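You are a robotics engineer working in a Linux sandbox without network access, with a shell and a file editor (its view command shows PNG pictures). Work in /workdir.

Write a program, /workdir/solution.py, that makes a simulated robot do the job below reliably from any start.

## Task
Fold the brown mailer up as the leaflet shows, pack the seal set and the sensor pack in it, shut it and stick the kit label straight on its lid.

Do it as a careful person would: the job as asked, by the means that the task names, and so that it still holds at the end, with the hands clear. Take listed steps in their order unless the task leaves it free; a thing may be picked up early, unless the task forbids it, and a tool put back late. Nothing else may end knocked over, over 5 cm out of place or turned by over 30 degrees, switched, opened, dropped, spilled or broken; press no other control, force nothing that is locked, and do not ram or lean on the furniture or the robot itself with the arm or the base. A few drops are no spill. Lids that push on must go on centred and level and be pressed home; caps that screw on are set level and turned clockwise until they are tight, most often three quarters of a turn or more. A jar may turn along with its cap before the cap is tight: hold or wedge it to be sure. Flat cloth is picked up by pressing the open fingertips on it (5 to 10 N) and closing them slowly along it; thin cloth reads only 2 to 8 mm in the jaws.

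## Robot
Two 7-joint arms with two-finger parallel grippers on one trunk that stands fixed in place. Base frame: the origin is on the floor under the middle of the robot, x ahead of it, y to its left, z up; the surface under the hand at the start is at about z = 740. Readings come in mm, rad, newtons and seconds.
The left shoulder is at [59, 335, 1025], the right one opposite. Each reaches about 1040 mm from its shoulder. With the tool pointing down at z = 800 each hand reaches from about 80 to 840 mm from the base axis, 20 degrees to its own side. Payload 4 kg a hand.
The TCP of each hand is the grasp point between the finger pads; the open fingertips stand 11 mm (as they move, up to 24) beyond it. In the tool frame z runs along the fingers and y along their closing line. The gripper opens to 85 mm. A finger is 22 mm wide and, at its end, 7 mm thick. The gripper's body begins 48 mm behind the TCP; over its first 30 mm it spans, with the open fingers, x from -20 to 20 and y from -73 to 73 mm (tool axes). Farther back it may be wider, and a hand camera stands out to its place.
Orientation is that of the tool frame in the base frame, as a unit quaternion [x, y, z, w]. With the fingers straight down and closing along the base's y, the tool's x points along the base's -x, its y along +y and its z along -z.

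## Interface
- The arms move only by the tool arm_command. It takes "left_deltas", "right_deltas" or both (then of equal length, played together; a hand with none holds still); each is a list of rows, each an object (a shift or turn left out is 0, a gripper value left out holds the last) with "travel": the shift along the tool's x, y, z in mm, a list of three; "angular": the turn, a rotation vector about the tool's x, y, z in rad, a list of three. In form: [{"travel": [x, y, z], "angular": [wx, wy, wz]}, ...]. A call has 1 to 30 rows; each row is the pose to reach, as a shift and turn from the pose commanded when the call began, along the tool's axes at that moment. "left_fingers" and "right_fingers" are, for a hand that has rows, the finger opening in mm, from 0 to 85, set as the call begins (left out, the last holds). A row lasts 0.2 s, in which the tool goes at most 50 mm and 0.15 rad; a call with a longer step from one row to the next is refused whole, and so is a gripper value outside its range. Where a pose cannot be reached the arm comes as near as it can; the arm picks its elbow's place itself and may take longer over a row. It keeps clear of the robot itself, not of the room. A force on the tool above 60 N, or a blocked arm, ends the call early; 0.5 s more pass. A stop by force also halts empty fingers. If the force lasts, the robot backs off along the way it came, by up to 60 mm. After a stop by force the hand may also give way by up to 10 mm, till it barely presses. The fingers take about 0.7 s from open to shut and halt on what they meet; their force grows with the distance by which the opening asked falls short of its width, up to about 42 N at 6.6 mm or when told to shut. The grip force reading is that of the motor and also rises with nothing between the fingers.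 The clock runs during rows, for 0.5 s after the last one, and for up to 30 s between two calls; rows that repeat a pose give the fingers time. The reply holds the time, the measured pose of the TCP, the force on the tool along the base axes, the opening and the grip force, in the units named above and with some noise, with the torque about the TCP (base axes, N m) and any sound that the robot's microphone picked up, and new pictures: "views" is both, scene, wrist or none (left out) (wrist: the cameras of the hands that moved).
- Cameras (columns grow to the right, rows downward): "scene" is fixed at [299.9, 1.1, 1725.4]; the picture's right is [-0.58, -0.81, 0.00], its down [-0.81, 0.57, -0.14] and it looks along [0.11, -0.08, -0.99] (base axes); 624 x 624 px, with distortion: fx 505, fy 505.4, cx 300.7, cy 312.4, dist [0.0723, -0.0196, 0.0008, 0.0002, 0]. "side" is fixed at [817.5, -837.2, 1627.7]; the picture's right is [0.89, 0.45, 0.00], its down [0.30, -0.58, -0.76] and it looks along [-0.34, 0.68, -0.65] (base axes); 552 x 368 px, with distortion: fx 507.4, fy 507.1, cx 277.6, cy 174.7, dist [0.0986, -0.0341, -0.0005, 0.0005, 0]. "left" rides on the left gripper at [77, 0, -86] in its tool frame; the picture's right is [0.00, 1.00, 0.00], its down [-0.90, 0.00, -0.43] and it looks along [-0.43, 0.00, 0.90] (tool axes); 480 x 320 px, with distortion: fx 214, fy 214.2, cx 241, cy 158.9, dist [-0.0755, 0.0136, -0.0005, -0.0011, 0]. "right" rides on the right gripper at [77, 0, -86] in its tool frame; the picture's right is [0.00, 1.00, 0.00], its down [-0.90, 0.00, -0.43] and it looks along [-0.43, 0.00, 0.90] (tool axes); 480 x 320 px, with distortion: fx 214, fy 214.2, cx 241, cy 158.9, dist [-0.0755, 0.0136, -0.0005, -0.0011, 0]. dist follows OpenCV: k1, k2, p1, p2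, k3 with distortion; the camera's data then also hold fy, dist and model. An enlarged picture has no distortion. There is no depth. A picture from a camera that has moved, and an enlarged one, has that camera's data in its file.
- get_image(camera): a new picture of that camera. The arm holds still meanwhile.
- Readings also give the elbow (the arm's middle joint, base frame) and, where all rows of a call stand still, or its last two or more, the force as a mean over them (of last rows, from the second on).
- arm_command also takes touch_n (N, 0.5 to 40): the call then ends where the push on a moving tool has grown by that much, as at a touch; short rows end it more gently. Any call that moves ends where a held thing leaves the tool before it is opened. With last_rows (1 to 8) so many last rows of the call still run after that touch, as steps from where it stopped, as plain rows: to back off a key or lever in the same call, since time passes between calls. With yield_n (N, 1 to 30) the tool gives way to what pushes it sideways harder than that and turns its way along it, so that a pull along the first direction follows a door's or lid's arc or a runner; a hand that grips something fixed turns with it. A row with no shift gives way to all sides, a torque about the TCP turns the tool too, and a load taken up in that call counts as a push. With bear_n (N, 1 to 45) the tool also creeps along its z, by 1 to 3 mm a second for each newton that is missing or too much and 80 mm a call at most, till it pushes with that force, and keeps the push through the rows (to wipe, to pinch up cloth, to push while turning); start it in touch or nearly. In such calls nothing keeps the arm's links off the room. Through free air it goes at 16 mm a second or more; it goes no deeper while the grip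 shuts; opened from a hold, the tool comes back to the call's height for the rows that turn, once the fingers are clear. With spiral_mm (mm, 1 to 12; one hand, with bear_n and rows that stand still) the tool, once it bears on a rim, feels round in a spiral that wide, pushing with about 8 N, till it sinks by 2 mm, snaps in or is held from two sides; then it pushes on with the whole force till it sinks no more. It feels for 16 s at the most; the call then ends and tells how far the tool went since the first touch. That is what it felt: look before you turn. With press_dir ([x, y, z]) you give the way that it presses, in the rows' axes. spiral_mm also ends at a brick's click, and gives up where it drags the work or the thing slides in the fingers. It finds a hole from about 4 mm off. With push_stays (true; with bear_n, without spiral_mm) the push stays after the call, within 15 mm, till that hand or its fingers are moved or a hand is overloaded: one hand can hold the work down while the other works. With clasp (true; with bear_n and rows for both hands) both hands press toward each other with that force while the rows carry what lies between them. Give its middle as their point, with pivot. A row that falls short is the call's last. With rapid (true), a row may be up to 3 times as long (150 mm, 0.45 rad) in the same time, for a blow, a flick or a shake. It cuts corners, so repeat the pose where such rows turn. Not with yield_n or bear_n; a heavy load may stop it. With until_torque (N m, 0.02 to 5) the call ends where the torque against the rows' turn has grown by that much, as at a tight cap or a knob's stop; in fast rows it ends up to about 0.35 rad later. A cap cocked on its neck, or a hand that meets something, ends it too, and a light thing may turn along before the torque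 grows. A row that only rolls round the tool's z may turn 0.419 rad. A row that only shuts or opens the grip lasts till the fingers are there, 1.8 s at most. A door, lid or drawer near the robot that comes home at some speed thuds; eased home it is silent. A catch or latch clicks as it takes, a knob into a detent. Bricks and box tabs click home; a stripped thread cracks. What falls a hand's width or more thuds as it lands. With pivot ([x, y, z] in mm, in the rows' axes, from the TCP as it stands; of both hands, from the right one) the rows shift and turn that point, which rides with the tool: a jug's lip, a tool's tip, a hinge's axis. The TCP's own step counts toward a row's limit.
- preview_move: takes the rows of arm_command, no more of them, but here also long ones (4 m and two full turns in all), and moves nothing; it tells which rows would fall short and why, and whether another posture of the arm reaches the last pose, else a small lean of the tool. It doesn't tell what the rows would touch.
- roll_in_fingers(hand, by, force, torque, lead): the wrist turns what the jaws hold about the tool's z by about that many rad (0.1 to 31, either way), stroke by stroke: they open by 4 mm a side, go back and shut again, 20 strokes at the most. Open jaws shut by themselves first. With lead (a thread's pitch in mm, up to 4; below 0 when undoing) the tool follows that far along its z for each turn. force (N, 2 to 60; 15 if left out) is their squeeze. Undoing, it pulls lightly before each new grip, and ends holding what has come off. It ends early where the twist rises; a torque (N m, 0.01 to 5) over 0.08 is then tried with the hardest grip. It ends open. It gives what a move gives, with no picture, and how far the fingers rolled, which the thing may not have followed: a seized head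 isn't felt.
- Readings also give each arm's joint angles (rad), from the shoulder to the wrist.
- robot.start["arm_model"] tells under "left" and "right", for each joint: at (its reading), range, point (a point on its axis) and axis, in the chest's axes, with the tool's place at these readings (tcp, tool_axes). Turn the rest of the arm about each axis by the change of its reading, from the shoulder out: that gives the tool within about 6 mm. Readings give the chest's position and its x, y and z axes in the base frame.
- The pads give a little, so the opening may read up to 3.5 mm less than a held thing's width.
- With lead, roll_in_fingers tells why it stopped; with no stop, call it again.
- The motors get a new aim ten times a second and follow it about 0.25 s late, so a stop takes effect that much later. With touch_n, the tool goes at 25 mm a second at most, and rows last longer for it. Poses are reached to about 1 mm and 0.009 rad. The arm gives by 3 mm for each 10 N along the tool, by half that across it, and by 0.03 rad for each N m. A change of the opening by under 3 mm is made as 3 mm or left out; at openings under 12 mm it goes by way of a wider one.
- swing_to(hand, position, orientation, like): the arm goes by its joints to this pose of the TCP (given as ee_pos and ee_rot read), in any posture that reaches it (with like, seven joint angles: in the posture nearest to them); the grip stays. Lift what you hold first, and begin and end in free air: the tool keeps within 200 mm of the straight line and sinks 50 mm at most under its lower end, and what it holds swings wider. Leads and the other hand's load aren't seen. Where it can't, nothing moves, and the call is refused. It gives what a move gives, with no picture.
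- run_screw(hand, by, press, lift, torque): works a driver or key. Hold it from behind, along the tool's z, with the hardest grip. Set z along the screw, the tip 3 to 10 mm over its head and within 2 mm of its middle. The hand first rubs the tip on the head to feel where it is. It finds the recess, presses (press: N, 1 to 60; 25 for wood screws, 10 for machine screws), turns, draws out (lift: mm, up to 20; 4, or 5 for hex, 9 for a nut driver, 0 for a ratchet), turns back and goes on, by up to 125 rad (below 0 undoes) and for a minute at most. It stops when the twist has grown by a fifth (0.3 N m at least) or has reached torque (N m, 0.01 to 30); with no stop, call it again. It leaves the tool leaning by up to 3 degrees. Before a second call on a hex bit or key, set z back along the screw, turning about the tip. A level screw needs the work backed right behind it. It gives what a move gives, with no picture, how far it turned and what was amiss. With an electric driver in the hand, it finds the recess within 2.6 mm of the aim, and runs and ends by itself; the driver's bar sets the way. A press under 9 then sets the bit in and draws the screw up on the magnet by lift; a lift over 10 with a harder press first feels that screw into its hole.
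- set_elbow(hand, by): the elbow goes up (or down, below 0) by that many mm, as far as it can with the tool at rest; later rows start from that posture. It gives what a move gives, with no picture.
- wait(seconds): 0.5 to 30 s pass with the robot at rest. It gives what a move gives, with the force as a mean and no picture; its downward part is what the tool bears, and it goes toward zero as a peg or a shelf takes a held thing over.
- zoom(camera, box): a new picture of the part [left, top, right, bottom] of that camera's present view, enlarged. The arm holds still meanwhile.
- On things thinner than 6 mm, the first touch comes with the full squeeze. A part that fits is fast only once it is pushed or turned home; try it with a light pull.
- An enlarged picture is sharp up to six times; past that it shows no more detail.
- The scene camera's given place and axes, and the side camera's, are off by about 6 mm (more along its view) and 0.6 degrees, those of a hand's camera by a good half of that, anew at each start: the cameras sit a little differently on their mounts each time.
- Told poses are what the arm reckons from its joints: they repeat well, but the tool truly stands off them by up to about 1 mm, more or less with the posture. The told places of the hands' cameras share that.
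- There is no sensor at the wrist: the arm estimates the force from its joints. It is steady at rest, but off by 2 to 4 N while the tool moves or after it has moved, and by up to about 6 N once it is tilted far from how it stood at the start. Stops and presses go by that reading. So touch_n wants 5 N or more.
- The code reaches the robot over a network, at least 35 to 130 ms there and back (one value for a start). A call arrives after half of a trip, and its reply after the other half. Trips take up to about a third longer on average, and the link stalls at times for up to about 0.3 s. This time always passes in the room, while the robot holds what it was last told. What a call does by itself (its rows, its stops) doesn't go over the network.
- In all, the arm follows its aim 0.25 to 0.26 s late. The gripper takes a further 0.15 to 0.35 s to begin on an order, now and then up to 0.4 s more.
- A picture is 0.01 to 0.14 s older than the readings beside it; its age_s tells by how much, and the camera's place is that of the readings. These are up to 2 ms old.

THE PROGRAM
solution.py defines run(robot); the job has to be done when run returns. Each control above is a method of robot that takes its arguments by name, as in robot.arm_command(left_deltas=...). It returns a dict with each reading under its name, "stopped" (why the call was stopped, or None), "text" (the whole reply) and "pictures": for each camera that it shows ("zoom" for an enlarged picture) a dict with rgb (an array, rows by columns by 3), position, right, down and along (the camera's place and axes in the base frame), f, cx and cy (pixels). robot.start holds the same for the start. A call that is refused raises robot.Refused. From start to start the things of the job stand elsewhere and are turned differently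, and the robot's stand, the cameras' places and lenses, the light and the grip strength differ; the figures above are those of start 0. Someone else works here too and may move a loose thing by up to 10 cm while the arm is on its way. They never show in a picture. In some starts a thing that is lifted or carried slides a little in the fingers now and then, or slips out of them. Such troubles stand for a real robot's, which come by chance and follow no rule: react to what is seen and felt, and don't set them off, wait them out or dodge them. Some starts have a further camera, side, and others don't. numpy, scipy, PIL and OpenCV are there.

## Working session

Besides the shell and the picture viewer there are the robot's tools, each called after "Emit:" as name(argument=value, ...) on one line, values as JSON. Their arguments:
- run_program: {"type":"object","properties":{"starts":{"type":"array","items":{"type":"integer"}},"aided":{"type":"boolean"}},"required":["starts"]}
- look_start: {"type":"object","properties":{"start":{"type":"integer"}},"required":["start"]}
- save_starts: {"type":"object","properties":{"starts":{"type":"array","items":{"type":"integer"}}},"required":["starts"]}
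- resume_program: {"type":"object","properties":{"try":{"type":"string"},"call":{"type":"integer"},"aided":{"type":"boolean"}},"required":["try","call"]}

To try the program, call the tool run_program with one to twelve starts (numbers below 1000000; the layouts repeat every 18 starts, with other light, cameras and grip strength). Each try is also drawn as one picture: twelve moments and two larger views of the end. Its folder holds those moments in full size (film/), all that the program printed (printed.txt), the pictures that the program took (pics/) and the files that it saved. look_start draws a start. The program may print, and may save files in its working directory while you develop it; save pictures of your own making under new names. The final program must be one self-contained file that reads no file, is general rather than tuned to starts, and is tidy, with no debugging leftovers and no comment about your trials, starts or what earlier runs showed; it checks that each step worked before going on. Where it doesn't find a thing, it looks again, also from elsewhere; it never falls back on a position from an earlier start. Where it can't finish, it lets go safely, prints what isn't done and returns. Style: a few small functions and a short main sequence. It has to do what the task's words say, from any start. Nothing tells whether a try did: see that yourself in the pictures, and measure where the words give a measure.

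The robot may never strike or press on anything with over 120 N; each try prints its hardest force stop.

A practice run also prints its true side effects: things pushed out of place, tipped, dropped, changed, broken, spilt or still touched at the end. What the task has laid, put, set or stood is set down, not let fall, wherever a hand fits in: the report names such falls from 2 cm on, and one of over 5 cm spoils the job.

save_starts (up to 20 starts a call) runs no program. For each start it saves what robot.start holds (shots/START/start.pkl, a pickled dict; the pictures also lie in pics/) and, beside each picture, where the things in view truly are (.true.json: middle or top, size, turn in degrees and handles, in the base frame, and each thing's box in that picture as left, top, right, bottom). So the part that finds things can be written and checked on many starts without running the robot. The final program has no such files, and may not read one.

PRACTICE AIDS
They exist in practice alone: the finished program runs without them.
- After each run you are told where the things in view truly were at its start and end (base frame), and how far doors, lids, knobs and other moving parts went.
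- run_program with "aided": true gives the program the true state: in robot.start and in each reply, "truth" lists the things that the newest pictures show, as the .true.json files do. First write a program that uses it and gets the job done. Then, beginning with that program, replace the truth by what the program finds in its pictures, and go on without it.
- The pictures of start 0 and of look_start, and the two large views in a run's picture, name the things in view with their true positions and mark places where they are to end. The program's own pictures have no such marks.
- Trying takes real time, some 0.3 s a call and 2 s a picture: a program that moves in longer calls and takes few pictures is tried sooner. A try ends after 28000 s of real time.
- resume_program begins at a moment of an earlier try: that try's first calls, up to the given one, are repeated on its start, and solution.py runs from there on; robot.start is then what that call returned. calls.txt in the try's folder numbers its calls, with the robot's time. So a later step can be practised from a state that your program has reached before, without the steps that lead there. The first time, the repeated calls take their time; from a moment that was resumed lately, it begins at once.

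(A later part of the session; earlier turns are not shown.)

```bash
cd /workdir; ls dev; cat dev/mk.sh; cat dev/core.py dev/dbg.py
```

```text
c1.py
c2.py
c3.py
c4.py
core.py
dbg.py
dry.py
e1.py
e2.py
e3.py
e4.py
e5.py
e6.py
e7.py
f1.py
fold.py
geom.py
kin.py
lib0.py
m1.py
m10.py
m11.py
m12.py
m13.py
m14.py
m2.py
m3.py
m4.py
m5.py
m6.py
m7.py
m8.py
m9.py
mk.sh
sheet.py
shut.py
shut_old.py
#!/bin/bash
cat "$@" > /workdir/solution.py
import re

import numpy as np
import cv2
from scipy.spatial.transform import Rotation

TABLE = 740.0
CARD = 2.8
LEFT, RIGHT = -1, 1
NAME = {LEFT: "left", RIGHT: "right"}
UP = np.array([0.0, 0.0, 1.0])


class Failed(Exception):
    """A step could not be done."""


def vec(*parts):
    return np.array(parts, float)


def unit(v):
    return np.asarray(v, float) / np.linalg.norm(v)


def turn(axis, degrees):
    return Rotation.from_rotvec(unit(axis) * np.radians(degrees)).as_matrix()


def sin(degrees):
    return np.sin(np.radians(degrees))


def cos(degrees):
    return np.cos(np.radians(degrees))


def steps(first, last, step):
    return np.linspace(first, last, int(np.ceil(abs(last - first) / step)) + 1)


def finger_reach(opening):
    """How far the fingertips stand beyond the TCP."""
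    return np.sqrt(57.5 ** 2 - (opening / 2 - 5.5) ** 2) - 33


def attitude(side, heading=0, out=0, back=0):
    """Tool axes in the box frame for a hand that points down. heading turns the camera from
    the lid's side outward; out and back lean the wrist outward and toward the lid."""
    down = np.array([[0, 1, 0], [1, 0, 0], [0, 0, -1.0]])
    return turn((1, 0, 0), -back) @ turn((0, 1, 0), side * out) @ turn(UP, -side * heading) @ down


class Frame:
    """A frame on the table: x, y and the direction of its first axis in degrees."""

    def __init__(self, x, y, yaw):
        self.x, self.y, self.yaw = x, y, yaw
        self.origin = vec(x, y, TABLE)
        self.axes = turn(UP, yaw)

    def world(self, points):
        return self.origin + np.asarray(points, float) @ self.axes.T

    def local(self, points):
        return (np.asarray(points, float) - self.origin) @ self.axes

    def shifted(self, by):
        return Frame(*self.world(by)[:2], self.yaw)

    def pose(self, point, tool, opening=0, finger=None):
        """The TCP pose that puts the middle of the fingertips at a point or, with a direction
        given as finger, the inner tip edge of the finger on that side."""
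        offset = vec(0, 0, finger_reach(opening))
        if finger is not None:
            offset[1] = np.sign(tool[:, 1] @ finger) * opening / 2
        return self.world(point - tool @ offset), self.axes @ tool


class Arms:
    """Moves both hands through absolute poses."""

    def __init__(self, robot):
        self.robot = robot
        self.reply = robot.start
        self.aim = {side: self.pose(side) for side in NAME}

    def read(self, side, what):
        return np.array(self.reply[f"{NAME[side]}_{what}"], float)

    def pose(self, side):
        return self.read(side, "ee_pos"), Rotation.from_quat(self.read(side, "ee_rot")).as_matrix()

    def tip(self, side, finger=None):
        position, axes = self.pose(side)
        opening = max(float(self.read(side, "grip_width")), 0)
        across = 0 if finger is None else np.sign(axes[:, 1] @ finger) * opening / 2
        return position + axes @ vec(0, across, finger_reach(opening))

    def rows(self, side, poses, step):
        rows, (p0, r0) = [], self.aim[side]
        for p, r in poses if isinstance(poses, list) else [poses]:
            swing = Rotation.from_matrix(r0.T @ r).as_rotvec()
            count = int(np.ceil(max(np.linalg.norm(p - p0) / step, np.linalg.norm(swing) / 0.13, 1e-6)))
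            for share in np.arange(1, count + 1) / count:
                rows.append((p0 + share * (p - p0), r0 @ Rotation.from_rotvec(share * swing).as_matrix()))
            p0, r0 = p, r
        return rows

    def move(self, paths, step=35, fingers=None, **options):
        """Plays {side: pose or list of poses}; fingers is {side: opening}. False if it ended early."""
        fingers = fingers or {}
        rows = {side: self.rows(side, poses, step) for side, poses in paths.items()}
        for side in fingers:
            rows.setdefault(side, [self.aim[side]] * 4)
        count = max(map(len, rows.values()))
        rows = {side: r + r[-1:] * (count - len(r)) for side, r in rows.items()}
        for first in range(0, count, 30):
            call = dict(options)
            for side, path in rows.items():
                p0, r0 = self.aim[side]
                call[NAME[side] + "_deltas"] = [
                    {"travel": (r0.T @ (p - p0)).tolist(),
                     "angular": Rotation.from_matrix(r0.T @ r).as_rotvec().tolist()}
                    for p, r in path[first:first + 30]]
                if side in fingers and first == 0:
                    call[NAME[side] + "_fingers"] = float(fingers[side])
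            self.reply = self.robot.arm_command(**call)
            short = self.reply["stopped"] or "out of reach" in self.reply["text"]
            for side, path in rows.items():
                self.aim[side] = self.pose(side) if short or "bear_n" in options else path[first:first + 30][-1]
            let_go = re.search(r"in row (\d+).*held thing left", self.reply["text"])
            if let_go:
                done = min(first + int(let_go[1]), count - 1)
                return self.move({side: path[done:] for side, path in rows.items()}, step, **options)
            if short:
                return False
        return True

    def settle(self, *sides):
        """In free air: takes the measured poses as the commanded ones."""
        for side in sides:
            self.aim[side] = self.pose(side)

    def swing(self, side, pose, like):
        self.reply = self.robot.swing_to(hand=NAME[side], position=pose[0].tolist(), like=list(like),
                                         orientation=Rotation.from_matrix(pose[1]).as_quat().tolist())
        self.settle(side)

    def bear(self, side, force):
        """Presses straight down and stays so."""
        down = self.aim[side][1].T @ -UP
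        self.move({side: [self.aim[side]] * 8}, bear_n=force, push_stays=True, press_dir=down.tolist())

    def shifted(self, side, by):
        return self.aim[side][0] + by, self.aim[side][1]


import time
from PIL import Image
np.set_printoptions(precision=1, suppress=True, linewidth=200)
SHORT = {'front wall':'F','back wall':'B','lid':'lid','tuck flap':'tuck','left front ear':'lfe','right front ear':'rfe','left back ear':'lbe','right back ear':'rbe',
 'left outer wall':'lO','left wall top':'lT','left inner wall':'lI','right outer wall':'rO','right wall top':'rT','right inner wall':'rI','left lid wing':'lW','right lid wing':'rW'}
class Spy:
    """Wraps the robot: prints odd replies, keeps the truth."""
    def __init__(s, robot):
        s.r = robot; s.start = robot.start; s.Refused = robot.Refused; s.T = {}; s.n = 0; s.calls = 0; s.cams = {}; s.t0 = time.time(); s.note(robot.start); s.last = robot.start
    def note(s, r):
        for t in r.get('truth') or []: s.T[t['name']] = t
    def __getattr__(s, name):
        def call(**a):
            r = getattr(s.r, name)(**a); s.calls += 1; s.note(r)
            if 'left_ee_pos' in r: s.last = r
            if name not in ('arm_command', 'swing_to') and re.search('click|sound|thud', r['text']): print(f'   !!#{s.calls}', name, [l for l in r['text'].split('\n') if re.search('click|sound|thud', l)])
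            if name in ('arm_command', 'swing_to'):
                extra = [l for l in r['text'].split('\n') if not l.startswith(('t:', 'left_', 'right_', 'chest', 'truth')) and 'joints allow' not in l]
                t = ' | '.join(extra).replace("the force on the tool changed by as much as was asked; the commanded pose now lies on the row's line, as far along as the tool got", 'touch')
                if t: print(f'   !#{s.calls}', t[:260])
            return r
        return call
    def state(s, arms, box, name=''):
        print(f"{name} #{s.calls} t={s.last['t']:.0f}", *[f"{'LR'[h>0]}{box.local(arms.tip(h))} F{box.axes.T @ arms.read(h,'force')} w{float(arms.read(h,'grip_width')):.0f} j7={arms.read(h,'joint angles')[6]:.1f}" for h in NAME])
    def snap(s, box, name='', cam='scene', at=(0,30,30), size=200, save=True, quiet=False):
        if cam not in s.cams: s.cams[cam] = s.get_image(camera=cam)['pictures'][cam]
        c = s.cams[cam]; d = box.world(at) - c['position']; z = d @ c['along']
        q = np.array([c['f'] * (d @ c['right']) / z + c['cx'], c['f'] * (d @ c['down']) / z + c['cy']]); k = size * c['f'] / z
        H, W = c['rgb'].shape[:2]
        r = s.zoom(camera=cam, box=[int(max(0,q[0]-k)), int(max(0,q[1]-k)), int(min(W,q[0]+k)), int(min(H,q[1]+k))])
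        if save:
            im = r['pictures']['zoom']['rgb'].copy(); cv2.putText(im, f'{s.n} {name}', (5, 22), 0, 0.8, (255,255,0), 2)
            Image.fromarray(im).save(f's{s.n:02d}.jpg', quality=88); s.n += 1
        T = r.get('truth') or []
        m = [t for t in T if t['name'] == 'brown mailer']
        ms = f"base{box.local(m[0]['centre'])} dyaw{m[0]['yaw']-box.yaw:.0f} tilt{m[0]['tilt']}" if m else ''
        if not quiet: print(f'  [{s.n-1} {name}]', ms, ' '.join(f"{v}={t['now']:.0f}" for k, v in SHORT.items() for t in T if t['name'] == 'brown mailer ' + k and abs(t['now']) > 1.5))
        return T
    def set(s, **k): pass
    def angle(s, short):
        return [s.T.get('brown mailer ' + k, {}).get('now') for k, v in SHORT.items() if v == short][0]
    def true_frame(s, box=None):
        T = s.start.get('truth') if box is None else None
        for cam in ('scene', 'side'):
            if T and any(t['name'] == 'brown mailer' for t in T): break
            T = s.snap(box, cam=cam, save=False, quiet=True) if box is not None else s.get_image(camera=cam).get('truth')
        T = {t['name']: t for t in T}; m = T['brown mailer']
        A, B = [(0, 0)], [m['centre'][:2]]
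        for n, p in (('front wall', (0,-51.5)), ('back wall', (0,51.5)), ('left outer wall', (-88,0)), ('right outer wall', (88,0))):
            if 'brown mailer ' + n in T: A.append(p); B.append(T['brown mailer ' + n]['pivot'][:2])
        A = np.array(A, float) @ [1, 1j]; B = np.array(B, float) @ [1, 1j]
        z = ((B - B.mean()) * np.conj(A - A.mean())).sum() + 6000 * np.exp(1j * np.radians(m['yaw'])); z /= abs(z)
        o = B.mean() - z * A.mean()
        return Frame(o.real, o.imag, np.degrees(np.angle(z)))
```

```bash
cd /workdir; cat dev/fold.py
```

```text
U, V = vec(1, 0, 0), vec(0, 1, 0)
FRONT, BACK = vec(0, -51.5, 0), vec(0, 51.5, 0)
READY = [0, 0.4, 0, 1.7, 0, 1.1, 0]
AHEAD = Frame(0, 0, -90)

def get_ready(arms):
    """Both hands beside the work, high up, with the wrists in the middle of their range."""
    ready = {side: AHEAD.pose(vec(side * 300, 450, 290), attitude(side)) for side in NAME}
    arms.move({side: (ready[side][0], arms.aim[side][1]) for side in NAME}, fingers={LEFT: 0, RIGHT: 0})
    for side in NAME:
        arms.swing(side, ready[side], READY)

def arc(hinge, outward, radius, angle):
    return hinge + radius * (outward * cos(angle) + UP * sin(angle))

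def lowest(tool, opening=0):
    """How far the lowest corner of the fingertips is under their middle."""
    return 11 * abs(tool[2, 0]) + (opening / 2 + 7) * abs(tool[2, 1])

def hold_down(arms, box, side, point, tool, opening=0, force=30):
    point = point + lowest(tool, opening) * UP
    arms.move({side: box.pose(point + 30 * UP, tool, opening)}, fingers={side: opening})
    arms.move({side: box.pose(point + (CARD + 0.5) * UP, tool, opening)}, step=10)
    arms.bear(side, force)
    return box.world(point)

def rise(arms, *sides, by=60):
    arms.move({side: arms.shifted(side, by * UP) for side in sides})
    arms.settle(*sides)


def drag(arms, box, goal, g):
    pivot = vec(0, 60, 0)
    a, b, by = box.world(pivot), goal.world(pivot), goal.yaw - box.yaw
    def both(share, z):
        frame = Frame(*(a + share * (b - a))[:2], -90 + by * (share - 0.5))
        return {s: frame.pose(vec(s * 72, 0, z + lowest(attitude(s, 0, 18))), attitude(s, 0, 18)) for s in NAME}
    arms.move(both(0, 140)); arms.move(both(0, 12)); arms.move(both(0, -5), step=4); g.state(arms, box, 'drag')
    for k0, k1 in ((0, 0.5), (0.5, 1)):
        path = [both(k, -5) for k in steps(k0, k1, 0.05)]
        arms.move({s: [p[s] for p in path] for s in NAME}, step=15); g.state(arms, box, 'drag'); g.snap(goal, save=False)
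    arms.move(both(1, 10), step=4); arms.move(both(1, 120))

def edge_lift(arms, box, side, heading, lean, opening, edge, outward, length, bite, angle, g):
    """Bites a panel's flat edge with one fingertip and swings it up about its crease."""
    tool = turn(np.cross(UP, outward), lean) @ attitude(side, heading)
    at = lambda point: box.pose(point, tool, opening, outward)
    edge = edge + (7 * sin(lean) - 1) * UP
    arms.move({side: [at(edge + 10 * outward + 70 * UP), at(edge + 10 * outward + 5 * UP)]}, fingers={side: opening})
    arms.move({side: [at(edge + 9 * outward), at(edge - bite * outward)]}, step=3); g.state(arms, box, 'edge')
    felt = (box.local(arms.tip(side, box.axes @ outward)) - edge) @ outward; print('felt', felt)
    hinge = edge + (felt - length) * outward
    arms.move({side: [at(arc(hinge, outward, length - 0.75 * bite, a)) for a in steps(0, angle, 4)]}); g.state(arms, box, 'lift')
    g.snap(box, 'lift', save=False)
    arms.move({side: [at(arc(hinge, outward, length + 22, angle - 8)), at(arc(hinge, outward, length + 22, angle - 8) + 25 * UP)]})
    g.snap(box, 'free', save=False)

def fold_front(arms, box, g):
    hold = attitude(LEFT, 0, 25, 10)
    arms.move({RIGHT: box.pose(vec(70, -100, 110), attitude(RIGHT, 90)), LEFT: box.pose(vec(-20, 24, 100), hold)})
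    held = hold_down(arms, box, LEFT, vec(5, 24, 0), hold); g.state(arms, box, 'hold')
    now = lambda: box.shifted((arms.tip(LEFT) - held) @ box.axes)
    edge_lift(arms, now(), RIGHT, 90, 14, 30, vec(25, -107.6, 0), -V, 56, 15, 56, g)
    tool = attitude(RIGHT, 90, 10, -25); h = FRONT + vec(50, 0, 1.4); frame = now()
    P = lambda p: frame.pose(p, tool, 0, -V)
    arms.move({RIGHT: [P(vec(50, -128, 45)), P(vec(50, -122, 7))]}, fingers={RIGHT: 0})
    path = [arc(h, -V, np.interp(a, (20, 90), (48, 44)), a) for a in steps(20, 170, 7)]
    arms.move({RIGHT: [P(vec(50, -108, 7))] + [P(p) for p in path]}, step=8); g.state(arms, box, '170'); g.snap(frame, save=False)
    arms.move({RIGHT: [P(arc(h, -V, 44, a)) for a in steps(160, 50, 12)] + [P(vec(50, -95, 100))]})
    frame = now()
    rise(arms, LEFT, by=110); g.snap(frame, 'free')
    return frame

def fold_back(arms, box, g):
    hold = attitude(LEFT, 90, 20, 0)
    arms.move({LEFT: box.pose(vec(-165, 0, 100), hold, 75), RIGHT: box.pose(vec(40, 100, 110), attitude(RIGHT, 90))}, fingers={LEFT: 75, RIGHT: 60})
    held = hold_down(arms, box, LEFT, vec(-165, 0, 0), hold, 75); g.state(arms, box, 'hold')
    now = lambda: box.shifted((arms.tip(LEFT) - held) @ box.axes)
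    for k in range(3):
        edge_lift(arms, now(), RIGHT, 90, 6, 60, vec(-20, 258, 0), V, 206.5, 7, 90, g)
        if g.angle('B') > 20: break
        arms.move({RIGHT: box.pose(vec(-20, 240, 120), attitude(RIGHT, 90))})
    g.snap(now(), 'free')
    return now()

def overfold_back(arms, box, g):
    hinge = BACK + vec(-20, 0, 1.4)
    def at(angle, radius):
        tool = attitude(RIGHT, 90, 0, np.interp(angle, (35, 95), (0, 25)))
        return box.pose(arc(hinge, V, radius, angle) + np.interp(angle, (100, 150), (10, 0)) * V, tool)
    way = [at(a, np.interp(a, (95, 105, 115, 130), (186, 150, 100, 58))) for a in steps(15, 174, 3)]
    arms.move({RIGHT: [at(60, 240), at(35, 235), at(15, 222)]}, fingers={RIGHT: 0})
    for a, b in ((0, 46), (46, 51), (51, 99)):
        arms.move({RIGHT: way[a:b]}, step=15); g.state(arms, box, f'back {15+3*b}'); g.snap(box, 'back', save=b > 60)
    arms.move({RIGHT: way[:14:-2] + [at(65, 240)]}); g.snap(box, 'free')

def fold_ear(arms, box, side, end, g):
    def at(u, inside, z=14):
        out, back = (50, np.interp(inside, (-50, 0), (8, 0))) if end > 0 else (np.interp(u, (62, 112), (50, 35)), np.interp(inside, (-20, 30), (15, 0)))
        return vec(side * u, end * (51.5 - inside), z), out, back
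    def pose(point, out, back):
        return box.pose(point, attitude(side, 0, out, back))
    go = lambda *p: pose(*at(*p))
    press = lambda inside, lean: pose(at(60, inside)[0], 50, -end * lean)
    arms.move({side: [go(180, -46, 120), go(145, -46, 46), go(112, -46)]}, fingers={side: 0})
    arms.move({side: [go(112, 0), go(108, 26), go(85, 32), go(62, 32), press(22, 10), press(13, 15)]}, step=10); g.state(arms, box, 'ear'); g.snap(box, 'ear', save=False)
    arms.move({side: [press(24, 8), go(62, 34), go(62, 52 + 6 * end, 20), go(135, 52 + 6 * end, 80), go(180, 52, 120)]}); g.snap(box, 'free', save=False)

def nudge_wall(arms, box, side, end, angle, g):
    """Pushes the front or back wall up to an angle from outside."""
    tool = attitude(side, 0, 40, 10)
    def at(u, gap, z=42):
        return box.pose(vec(side * u, end * (65 + z / np.tan(np.radians(angle)) + gap), z), tool)
    arms.move({side: [at(170, 35, 110), at(130, 35, 60), at(68, 35)]}, fingers={side: 0})
    arms.move({side: at(68, 0)}, step=8); g.snap(box, 'nudge', save=False)
    arms.move({side: [at(68, 30), at(130, 35, 60), at(170, 35, 110)]}); g.snap(box, 'nudge', save=False)

def hold_front(arms, box, side, g):
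    hold = attitude(side, 90, 20)
    at = lambda u, z: box.pose(vec(side * u, -51.5, z), hold)
    arms.move({side: [box.pose(vec(side * 150, -80, 130), hold), at(65, 100), at(48, 70)]}, fingers={side: 50})
    arms.move({side: at(34, 30)}, step=15)
    arms.move({side: [at(34, 30)] * 6}, fingers={side: 0.5}); g.state(arms, box, 'grip'); print(arms.read(side, 'grip_force'))
    arms.move({side: [at(34, 26)] * 2}); g.state(arms, box, 'grip'); g.snap(box, 'grip', save=False)

def free_front(arms, box, side):
    hold = attitude(side, 90, 20)
    arms.move({side: [arms.shifted(side, 3 * UP)] * 3}, fingers={side: 30})
    arms.move({side: [box.pose(vec(side * 50, -55, 75), hold), box.pose(vec(side * 150, -80, 130), hold)]})

def roll_side(arms, box, side, g):
    out = side * U; frame = box
    arms.move({side: box.pose(vec(side * 200, -26, 110), attitude(side, 0, 14))})
    edge_lift(arms, box, side, 0, 14, 30, vec(side * 206.5, -25, 0), out, 60, 8, 40, g)
    hinge = vec(side * 88, -18, 1.4)
    def at(s, z, lean, opening, finger, back=0):
        return frame.pose(hinge + s * out + z * UP, attitude(side, 0, lean, back), opening, finger * out)
    top = lambda a, w: at(52 + 61.5 * cos(a), max(61.5 * sin(a) - 19, 1.5), 14, w, 1)
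    arms.move({side: [at(128, 40, 14, 46, 1), at(126, 2, 14, 46, 1)]}, fingers={side: 46})
    arms.move({side: [top(a, 46) for a in steps(15, 75, 5)]}, step=6); g.snap(frame, 'top75', save=False)
    arms.move({side: [top(75, 24)] * 3 + [at(58 + 44 * cos(a), 44 * sin(a), 14, 24, 1) for a in steps(80, 105, 5)]}, fingers={side: 24}, step=6); g.snap(frame, 'top105', save=False)
    arms.move({side: [at(68 * cos(a), 68 * sin(a), 14, 24, 1, np.interp(a, (50, 100), (0, -18))) for a in steps(45, 120, 5)]}, step=6); g.state(arms, frame, 'L'); g.snap(frame, 'L')
    arms.move({side: [at(-10, 88, 14, 24, 1, -18), at(30, 100, 14, 24, 1, -18), at(45, 125, 14, 24, 1, -12)]}); g.snap(frame, 'free', save=False)
    push = lambda s, z, lean=15, w=55, back=-17: at(s, z, lean, w, -1, back)
    arms.move({side: [push(85, 125, back=-5), push(85, 85, back=-5)]}, fingers={side: 55})
    arms.move({side: [push(45, 85, back=-12), push(0, 88), push(-25, 80)]}, step=10); g.snap(frame, 'up', save=False)
    arms.move({side: [push(-44, 64)]}, step=8); g.snap(frame, 'over', save=False)
    arms.move({side: [push(-50, 52), push(-50, 38, 0)]}, step=8); g.state(arms, frame, 'down'); g.snap(frame, 'down', save=False)
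    for w, z in ((36, 30), (22, 30), (12, 30), (8, 30)):
        arms.move({side: [push(min(1.5, w / 2 - 3.5) - w, z, 0, w, -17)] * 4}, fingers={side: w})
    g.state(arms, frame, f'w{w}'); g.snap(frame, f'w{w}', save=False)
    arms.move({side: push(-7.5, 21, 0, 8, -17)}, step=3); g.state(arms, frame, 'drag'); g.snap(frame, 'drag', save=False)
    arms.move({side: [arms.aim[side]] * 3}, fingers={side: 26})
    rise(arms, side, by=56); g.snap(frame, 'free', save=False)
    press = lambda z: frame.pose(vec(side * 81, -14, z), attitude(side, 0, 6, -18))
    arms.move({side: [press(80)] * 4}, fingers={side: 0})
    for z in (57, 50, 44):
        arms.move({side: [press(z + 4), press(z), press(z)]}, step=8); g.state(arms, frame, f'press{z}'); g.snap(frame, save=False)
    arms.move({side: [press(70), frame.pose(vec(side * 130, -40, 110), attitude(side, 0, 6, -18))]}); g.snap(frame, 'free', save=False)

def pack_one(arms, box, item, width, place, g):
    yaw = (item['yaw'] + 90) % 180 - 90
    at = Frame(*item['centre'][:2], yaw - 90); tool = attitude(LEFT, 0, 0, -28)
    arms.move({LEFT: [box.pose(vec(-220, 10, 170), tool), at.pose(vec(0, 0, 150), tool, width), at.pose(vec(0, 0, 40), tool, width)]}, fingers={LEFT: width + 25})
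    arms.move({LEFT: at.pose(vec(0, 0, 9), tool, width)}, step=12)
    arms.move({LEFT: [arms.aim[LEFT]] * 5}, fingers={LEFT: width - 5})
    g.state(arms, at, 'grip'); print(arms.read(LEFT, 'grip_force'))
    tilt = turn(V, -16 * np.sign(place))
    put = lambda z, v=2: box.pose(vec(place, v, CARD + width / 2 * sin(16)) + tilt @ vec(0, 0, 9 + z), tilt @ tool, width)
    arms.move({LEFT: [at.pose(vec(0, 0, 150), tool, width), box.pose(vec(-220, 10, 170), tool, width), box.pose(vec(-60, -30, 110), tool, width), put(75, -12), put(55, -4), put(30, -2)]}); g.state(arms, box, 'over')
    arms.move({LEFT: put(0)}, step=12); g.state(arms, box, 'down')
    arms.move({LEFT: [arms.aim[LEFT]] * 3}, fingers={LEFT: width + 7})
    arms.move({LEFT: [put(25, -3), put(70, -20), box.pose(vec(0, -30, 110), tool), box.pose(vec(-220, 10, 170), tool)]})

def pack(arms, box, g):
    pack_one(arms, box, g.T['seal set'], 50, -31, g)
    pack_one(arms, box, g.T['sensor pack'], 40, 34, g)
    T = g.snap(box, 'packed', save=False)
    for t in T:
        if t['name'] in ('seal set', 'sensor pack'): print(t['name'], box.local(t['centre']), t['yaw'] - box.yaw)
```

```bash
cd /workdir; cat dev/shut.py; for m in m1 m2 m3 m6 m7 m13 m14; do echo "#### $m"; cat dev/$m.py; done
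```

```text
HINGE = vec(0, 51.5, 58.5)

def slope(angle):
    """Toward the front wall and up by an angle."""
    return arc(0, -V, 1, angle)

def corner(tool, toward):
    """From the middle of the shut fingertips to their corner that leads in a direction."""
    return tool @ (np.sign(toward @ tool) * (11, 7, 0))

def astride(box, side, u, s, n, opening, lid=85):
    """Jaws on either side of the raised lid; the front finger's tip is n ahead of it."""
    point = HINGE + side * u * U + s * slope(lid) + n * slope(lid - 90)
    return box.pose(point, attitude(side, 90, 58, lid - 90), opening, -V)

def pinch_wing(arms, box, side, g):
    at = lambda d, s, n: astride(box, side, 77 + d, s, n, 50)
    arms.move({side: [at(85, 100, 25), at(85, 90, -30), at(18, 58, -30)]}, fingers={side: 50})
    arms.move({side: [at(18, 58, 10), at(14, 58, 22), at(0, 58, 28), at(-22, 58, 25)]}, step=10); pass
    arms.move({side: [astride(box, side, 52, 57, 2, 3)] * 6}, fingers={side: 0.5}); pass

def free_wing(arms, box, side, g):
    arms.move({side: [astride(box, side, 55, 60, 58, 70)] * 5}, fingers={side: 70})
    arms.move({side: [astride(box, side, 110, 95, 58, 70), astride(box, side, 160, 130, 58, 70)]}); g.snap(box, 'free', save=False)

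def fold_lid(arms, box, g):
    arms.move({s: [box.pose(vec(s * 220, 0, 200), attitude(s, 45, 30)), astride(box, s, 160, 130, 30, 60)] for s in NAME}, fingers={LEFT: 60, RIGHT: 50})
    arms.move({LEFT: astride(box, LEFT, 42, 80, 30, 60)}, step=20)
    arms.move({LEFT: [astride(box, LEFT, 42, 80, 1.5, 3)] * 6}, fingers={LEFT: 0.5}); g.state(arms, box, 'hold'); g.snap(box, 'hold', save=False)
    box = Frame(435, 0, -90)
    arms.move({LEFT: astride(box, LEFT, 42, 80, 1.5, 3)}, step=8); g.snap(box, 'slid', save=False)
    pinch_wing(arms, box, RIGHT, g); g.set(rW=180)
    arms.move({LEFT: [arms.aim[LEFT]] * 3}, fingers={LEFT: 50})
    pinch_wing(arms, box, LEFT, g); g.set(lW=180)
    free_wing(arms, box, RIGHT, g); g.set(rW=90); print('#', g.calls)
    crease = HINGE + 99.7 * slope(85) + 25 * U
    tool = attitude(RIGHT, 0, 45)
    at = lambda a, r=34: box.pose(crease + r * slope(85 - a) - corner(tool, slope(-5 - a)), tool)
    arms.move({RIGHT: [box.pose(vec(130, 60, 230), tool), box.pose(vec(100, 80, 215), tool), at(-25)]}, fingers={RIGHT: 0})
    arms.move({RIGHT: [at(a) for a in steps(-25, 120, 10)]}, step=12); g.state(arms, box, 'tuck')
    g.set(tuck=60)
    arms.move({RIGHT: [at(100), at(70, 40), at(45, 50), box.pose(vec(80, 60, 230), tool)]}); g.snap(box, 'free', save=False)
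    free_wing(arms, box, LEFT, g); g.set(lW=90); g.snap(box, 'free', cam='side', size=150, at=(0, 20, 100)); print('#', g.calls)
    return box

def shut_lid(arms, box, g):
    def clamp(lid, behind=0, above=0):
        lean = 12.3 + 0.93 * lid
        return box.pose(vec(-6, 49.5 + 3.8 * sin(lean) + behind, 51 + above), attitude(RIGHT, 90, 20, lean), 60, V)
    def tuck(lid, bend, radius, gap=0, lean=-17):
        """The rear edge of the left fingertips on the tuck's outer face."""
        tool, normal = attitude(LEFT, 0, 22, lean), slope(lid - bend + 90)
        point = HINGE + 99.7 * slope(lid) + radius * slope(lid - bend) + (1.4 + gap) * normal
        return box.pose(point - corner(tool, V - UP), tool)
    arms.move({LEFT: [box.pose(vec(-160, 20, 230), attitude(LEFT, 30, 25)), tuck(80, 55, 13, 50, 0)], RIGHT: [box.pose(vec(190, 110, 170), attitude(RIGHT, 90, 25, 25))]}, fingers={LEFT: 0, RIGHT: 60})
    arms.move({LEFT: [tuck(a, 55, 13, np.interp(a, (55, 80), (0, 10)), 0) for a in steps(80, 34, 4)]}, step=10); g.set(lid=52); g.state(arms, box, 'lower'); g.snap(box, 'lower', save=False)
    arms.move({RIGHT: [clamp(36, 50, 50), clamp(36, 25, 10)]})
    arms.move({RIGHT: clamp(37)}, step=8); g.state(arms, box, 'clamp'); g.snap(box, 'clamp', save=False)
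    arms.move({LEFT: [tuck(40, 50, 13, 10, 0), tuck(40, 50, 36, 10)]}); g.snap(box, 'off', save=False); g.set(tuck=113)
    arms.move({LEFT: [tuck(41, a, np.interp(a, (60, 120), (36, 33))) for a in steps(50, 123, 8)]}, step=8); g.state(arms, box, 'bent'); g.snap(box, 'bent', cam='side', size=120, at=(0, 0, 70)); print('#', g.calls)
    for lid, bend, radius in ((30, 123, 33), (22, 114, 29)):
        g.set(lid=90 - lid, tuck=bend)
        arms.move({RIGHT: [clamp(lid - 3)] * 2, LEFT: tuck(lid, bend, radius)}, step=5); g.state(arms, box, f'in {lid}'); g.snap(box, 'in', cam='side', size=120, at=(0, 0, 70), save=lid == 22)
    arms.move({LEFT: [tuck(22, 114, 25, 20)]}, step=5); g.snap(box, 'wall', save=False); g.set(lid=90, tuck=90)
    for lid in (10, 3, -3):
        arms.move({RIGHT: [clamp(lid)] * 2}, step=5); g.state(arms, box, f'shut {lid}'); g.snap(box, 'shut', cam='side', size=120, at=(0, 0, 70), save=lid < 0)
    arms.move({LEFT: [box.pose(vec(-160, -50, 160), attitude(LEFT, 0, 22))], RIGHT: [clamp(5, 8), clamp(5, 20, 100)]}); g.snap(box, 'free', cam='side', size=120, at=(0, 0, 70))

def press_lid(arms, box, g):
    tool = attitude(LEFT, 0, 15)
    at = lambda z: box.pose(vec(0, -34, z + lowest(tool)), tool)
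    arms.move({LEFT: [box.pose(vec(-60, -34, 130), tool), at(80)]})
    for z in (62, 59, 56, 53, 50):
        arms.move({LEFT: [at(z)] * 2}, step=8); g.state(arms, box, f'press {z}'); g.snap(box, 'press', save=False)
        if arms.read(LEFT, 'force')[2] > 8: break
    arms.move({LEFT: [at(90), box.pose(vec(-160, 0, 160), tool)]}); g.snap(box, 'free', cam='side', size=120, at=(0, 0, 70))

def take_label(arms, label, g):
    tool = attitude(RIGHT, 0, 82)
    at = lambda u, v=0, z=0: label.pose(vec(u, v - 23, 75 + z), tool)
    arms.move({RIGHT: [label.pose(vec(90, -60, 220), attitude(RIGHT, 0, 40)), at(80, -10, 50), at(60)]}, fingers={RIGHT: 30})
    arms.move({RIGHT: at(14)}, step=12); g.state(arms, label, 'at label')
    arms.move({RIGHT: [at(14)] * 6}, fingers={RIGHT: 0}); g.state(arms, label, 'pinch'); g.snap(label, 'pinch', size=80, at=(0, 0, 75), quiet=True)
    arms.move({RIGHT: at(14, -8, 8)}, step=4); g.state(arms, label, 'pull'); g.snap(label, 'pull', cam='side', size=80, at=(0, 0, 75), quiet=True)
    arms.move({RIGHT: at(14, -50, 40)}, step=8); g.state(arms, label, 'pull'); T = g.snap(label, 'off', cam='side', size=80, at=(0, -50, 115), quiet=True)
    g.snap(label, 'off', size=80, at=(0, -50, 115), quiet=True)
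    print([t for t in T if t['name'] == 'kit label'])

def stick_label(arms, box, g):
    def show(name, save=False, cam='scene'):
        g.state(arms, box, name)
        for t in g.snap(box, name, cam=cam, size=70, at=(18, 0, 60), quiet=True, save=save):
            if t['name'] == 'kit label': print('   ', box.local(t['centre']), t['yaw'] - box.yaw, t['size'], t['tilt'], t['foot_top_z'])
    hold, press = attitude(RIGHT, 0, 65), attitude(LEFT, 90, 0, -1.5)
    at = lambda u, z: box.pose(vec(u, -23, 57 + z), hold)
    on = lambda u, v, z, opening=0: box.pose(vec(u, v, 57.5 + v / 40 + z), press, opening)
    arms.move({RIGHT: [box.pose(vec(150, -23, 150), hold), at(30, 45)], LEFT: [on(-90, 0, 80)]}, fingers={LEFT: 44})
    arms.move({RIGHT: [at(30, 19), at(31, 13)], LEFT: on(-4, 0, 25, 44)}, step=8); show('laid')
    arms.move({LEFT: [on(-4, 0, 3, 44), on(-4, 0, -7, 44)]}, step=5); show('held')
    arms.move({RIGHT: [at(31, 17)] * 5}, fingers={RIGHT: 13}); show('open')
    for u in (42, 65):
        arms.move({RIGHT: at(u, 17)}, step=4); show(f'out {u}')
    arms.move({RIGHT: box.pose(vec(220, -23, 170), hold), LEFT: [on(-4, 0, 10, 44)] * 2}); show('free')
    arms.move({LEFT: [on(0, 0, 15)] * 3}, fingers={LEFT: 0})
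    for u in (2, 18, 34):
        arms.move({LEFT: [on(u, v, z) for v in (0, 14, 28, -14, -28) for z in (8, 8, -5, -5, -5, 8, 8)]}); show('pat')
    arms.move({LEFT: [on(0, 0, 60), on(-220, 0, 120)]}); show('done', True); g.snap(box, save=False)
#### m1
def run(robot):
    g = Spy(robot); arms = Arms(g); box = g.true_frame()
    get_ready(arms)
    goal = Frame(390, 20, -90); drag(arms, box, goal, g); box = g.true_frame(goal); print(box.x, box.y, box.yaw, '#', g.calls)
    box = fold_front(arms, box, g); print('#', g.calls)
    box = fold_back(arms, g.true_frame(box), g)
#### m2
def run(robot):
    g = Spy(robot); arms = Arms(g); box = g.true_frame(Frame(410, 14, -94))
    overfold_back(arms, box.shifted(-3 * V), g); box = g.true_frame(box); print('#', g.calls)
    arms.move({RIGHT: [box.pose(vec(190, 110, 220), attitude(RIGHT, 45, 25))]})
    fold_ear(arms, box, RIGHT, 1, g); box = g.true_frame(box)
    fold_ear(arms, box, RIGHT, -1, g); g.snap(box, 'end')
    hold = attitude(RIGHT, 90, 12)
    arms.move({RIGHT: box.pose(vec(172, -5, 110), hold, 75)}, fingers={RIGHT: 75})
    hold_down(arms, box, RIGHT, vec(172, 0, 0), hold, 75); rise(arms, LEFT, by=100); box = g.true_frame(box); print('#', g.calls)
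    fold_ear(arms, box, LEFT, -1, g); box = g.true_frame(box)
    fold_ear(arms, box, LEFT, 1, g); g.snap(box, 'end'); print('#', g.calls)
    t = attitude(LEFT, 0, 20, 20)
    arms.move({LEFT: [box.pose(vec(-170, 130, 120), t), box.pose(vec(-60, 130, 45), t), box.pose(vec(-60, 100, 45), t)]})
    arms.move({LEFT: box.pose(vec(-60, 63, 45), t)}, step=8); g.snap(box, 'push', save=False)
    arms.move({LEFT: box.pose(vec(-60, 100, 45), t)}, step=8); g.snap(box, 'free')
#### m3
def run(robot):
    g = Spy(robot); arms = Arms(g); box = g.true_frame(Frame(410, 14, -94))
    nudge_wall(arms, box, LEFT, 1, 82, g); nudge_wall(arms, box, LEFT, -1, 90, g)
    rise(arms, RIGHT, by=100); print('#', g.calls)
    roll_side(arms, box, LEFT, g)
#### m6

def main(arms, box, g):
    arms.move({RIGHT: box.pose(vec(200, -20, 160), attitude(RIGHT, 45, 20))})
    hold_front(arms, box, LEFT, g)
    roll_side(arms, box, RIGHT, g)
    arms.move({RIGHT: box.pose(vec(260, -20, 200), attitude(RIGHT, 0, 20))})
    free_front(arms, box, LEFT); print('#', g.calls)
    g.snap(box, 'rolled')
    g.T['seal set'] = dict(centre=[433, 320, 748], yaw=-65); g.T['sensor pack'] = dict(centre=[667, 178, 748], yaw=58)
    pack(arms, box, g)

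def run(robot):
    g = Spy(robot); arms = Arms(g); main(arms, g.true_frame(Frame(410, 14, -94)), g)
#### m7

def main(arms, box, g):
    side = RIGHT
    at = lambda v, z, back, w: box.pose(vec(side * min(84.6, 89.5 - w / 2 + 3.5), v, z), attitude(side, 0, 0, back), w)
    arms.move({side: [at(-5, 32, -25, 20), at(22, 30, -38, 20)]}, step=10); g.state(arms, box, 'lean'); g.snap(box, save=False)
    arms.move({side: [at(22, 30, -38, 9)] * 5}, fingers={side: 8.5}); g.state(arms, box, 'w9'); g.snap(box, save=False)
    for z in (22, 18, 14, 10, 6, 2, -2):
        arms.move({side: [at(22, z, -38, 9)] * 2}); g.state(arms, box, f'z{z}'); g.snap(box, save=False)
        if 'click' in arms.reply['text'] or arms.read(side, 'force')[2] > 46: break
    g.snap(box, 'pressed', cam='side', at=(80, 0, 40), size=110)
    arms.move({side: [at(22, 22, -38, 9)] * 4}, fingers={side: 26})
    arms.move({side: [at(10, 75, -30, 9), box.pose(vec(150, -20, 130), attitude(side, 0, 6, -15))]}); g.snap(box, 'free')

def run(robot):
    g = Spy(robot); arms = Arms(g); box = Frame(411, 13, -94.7); g.snap(box, save=False); main(arms, box, g)
#### m13

def run(robot):
    g = Spy(robot); arms = Arms(g); box = Frame(412.5, 11.5, -94.7)
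    arms.move({RIGHT: box.pose(vec(260, -20, 200), attitude(RIGHT, 0, 20))})
    free_front(arms, box, LEFT)
    g.T['seal set'] = dict(centre=[433, 320, 748], yaw=-65); g.T['sensor pack'] = dict(centre=[667, 178, 748], yaw=58)
    pack(arms, box, g); box = g.true_frame(box); print('#', g.calls, box.x, box.y, box.yaw)
    box = fold_lid(arms, box, g); box = g.true_frame(box)
    shut_lid(arms, box, g); box = g.true_frame(box); print('#', g.calls, box.x, box.y, box.yaw)
    press_lid(arms, box, g); print('#', g.calls)
    take_label(arms, Frame(580, -322, -102), g)
#### m14

def run(robot):
    g = Spy(robot); arms = Arms(g); box = Frame(418.3, -9, -91)
    stick_label(arms, box, g)
```

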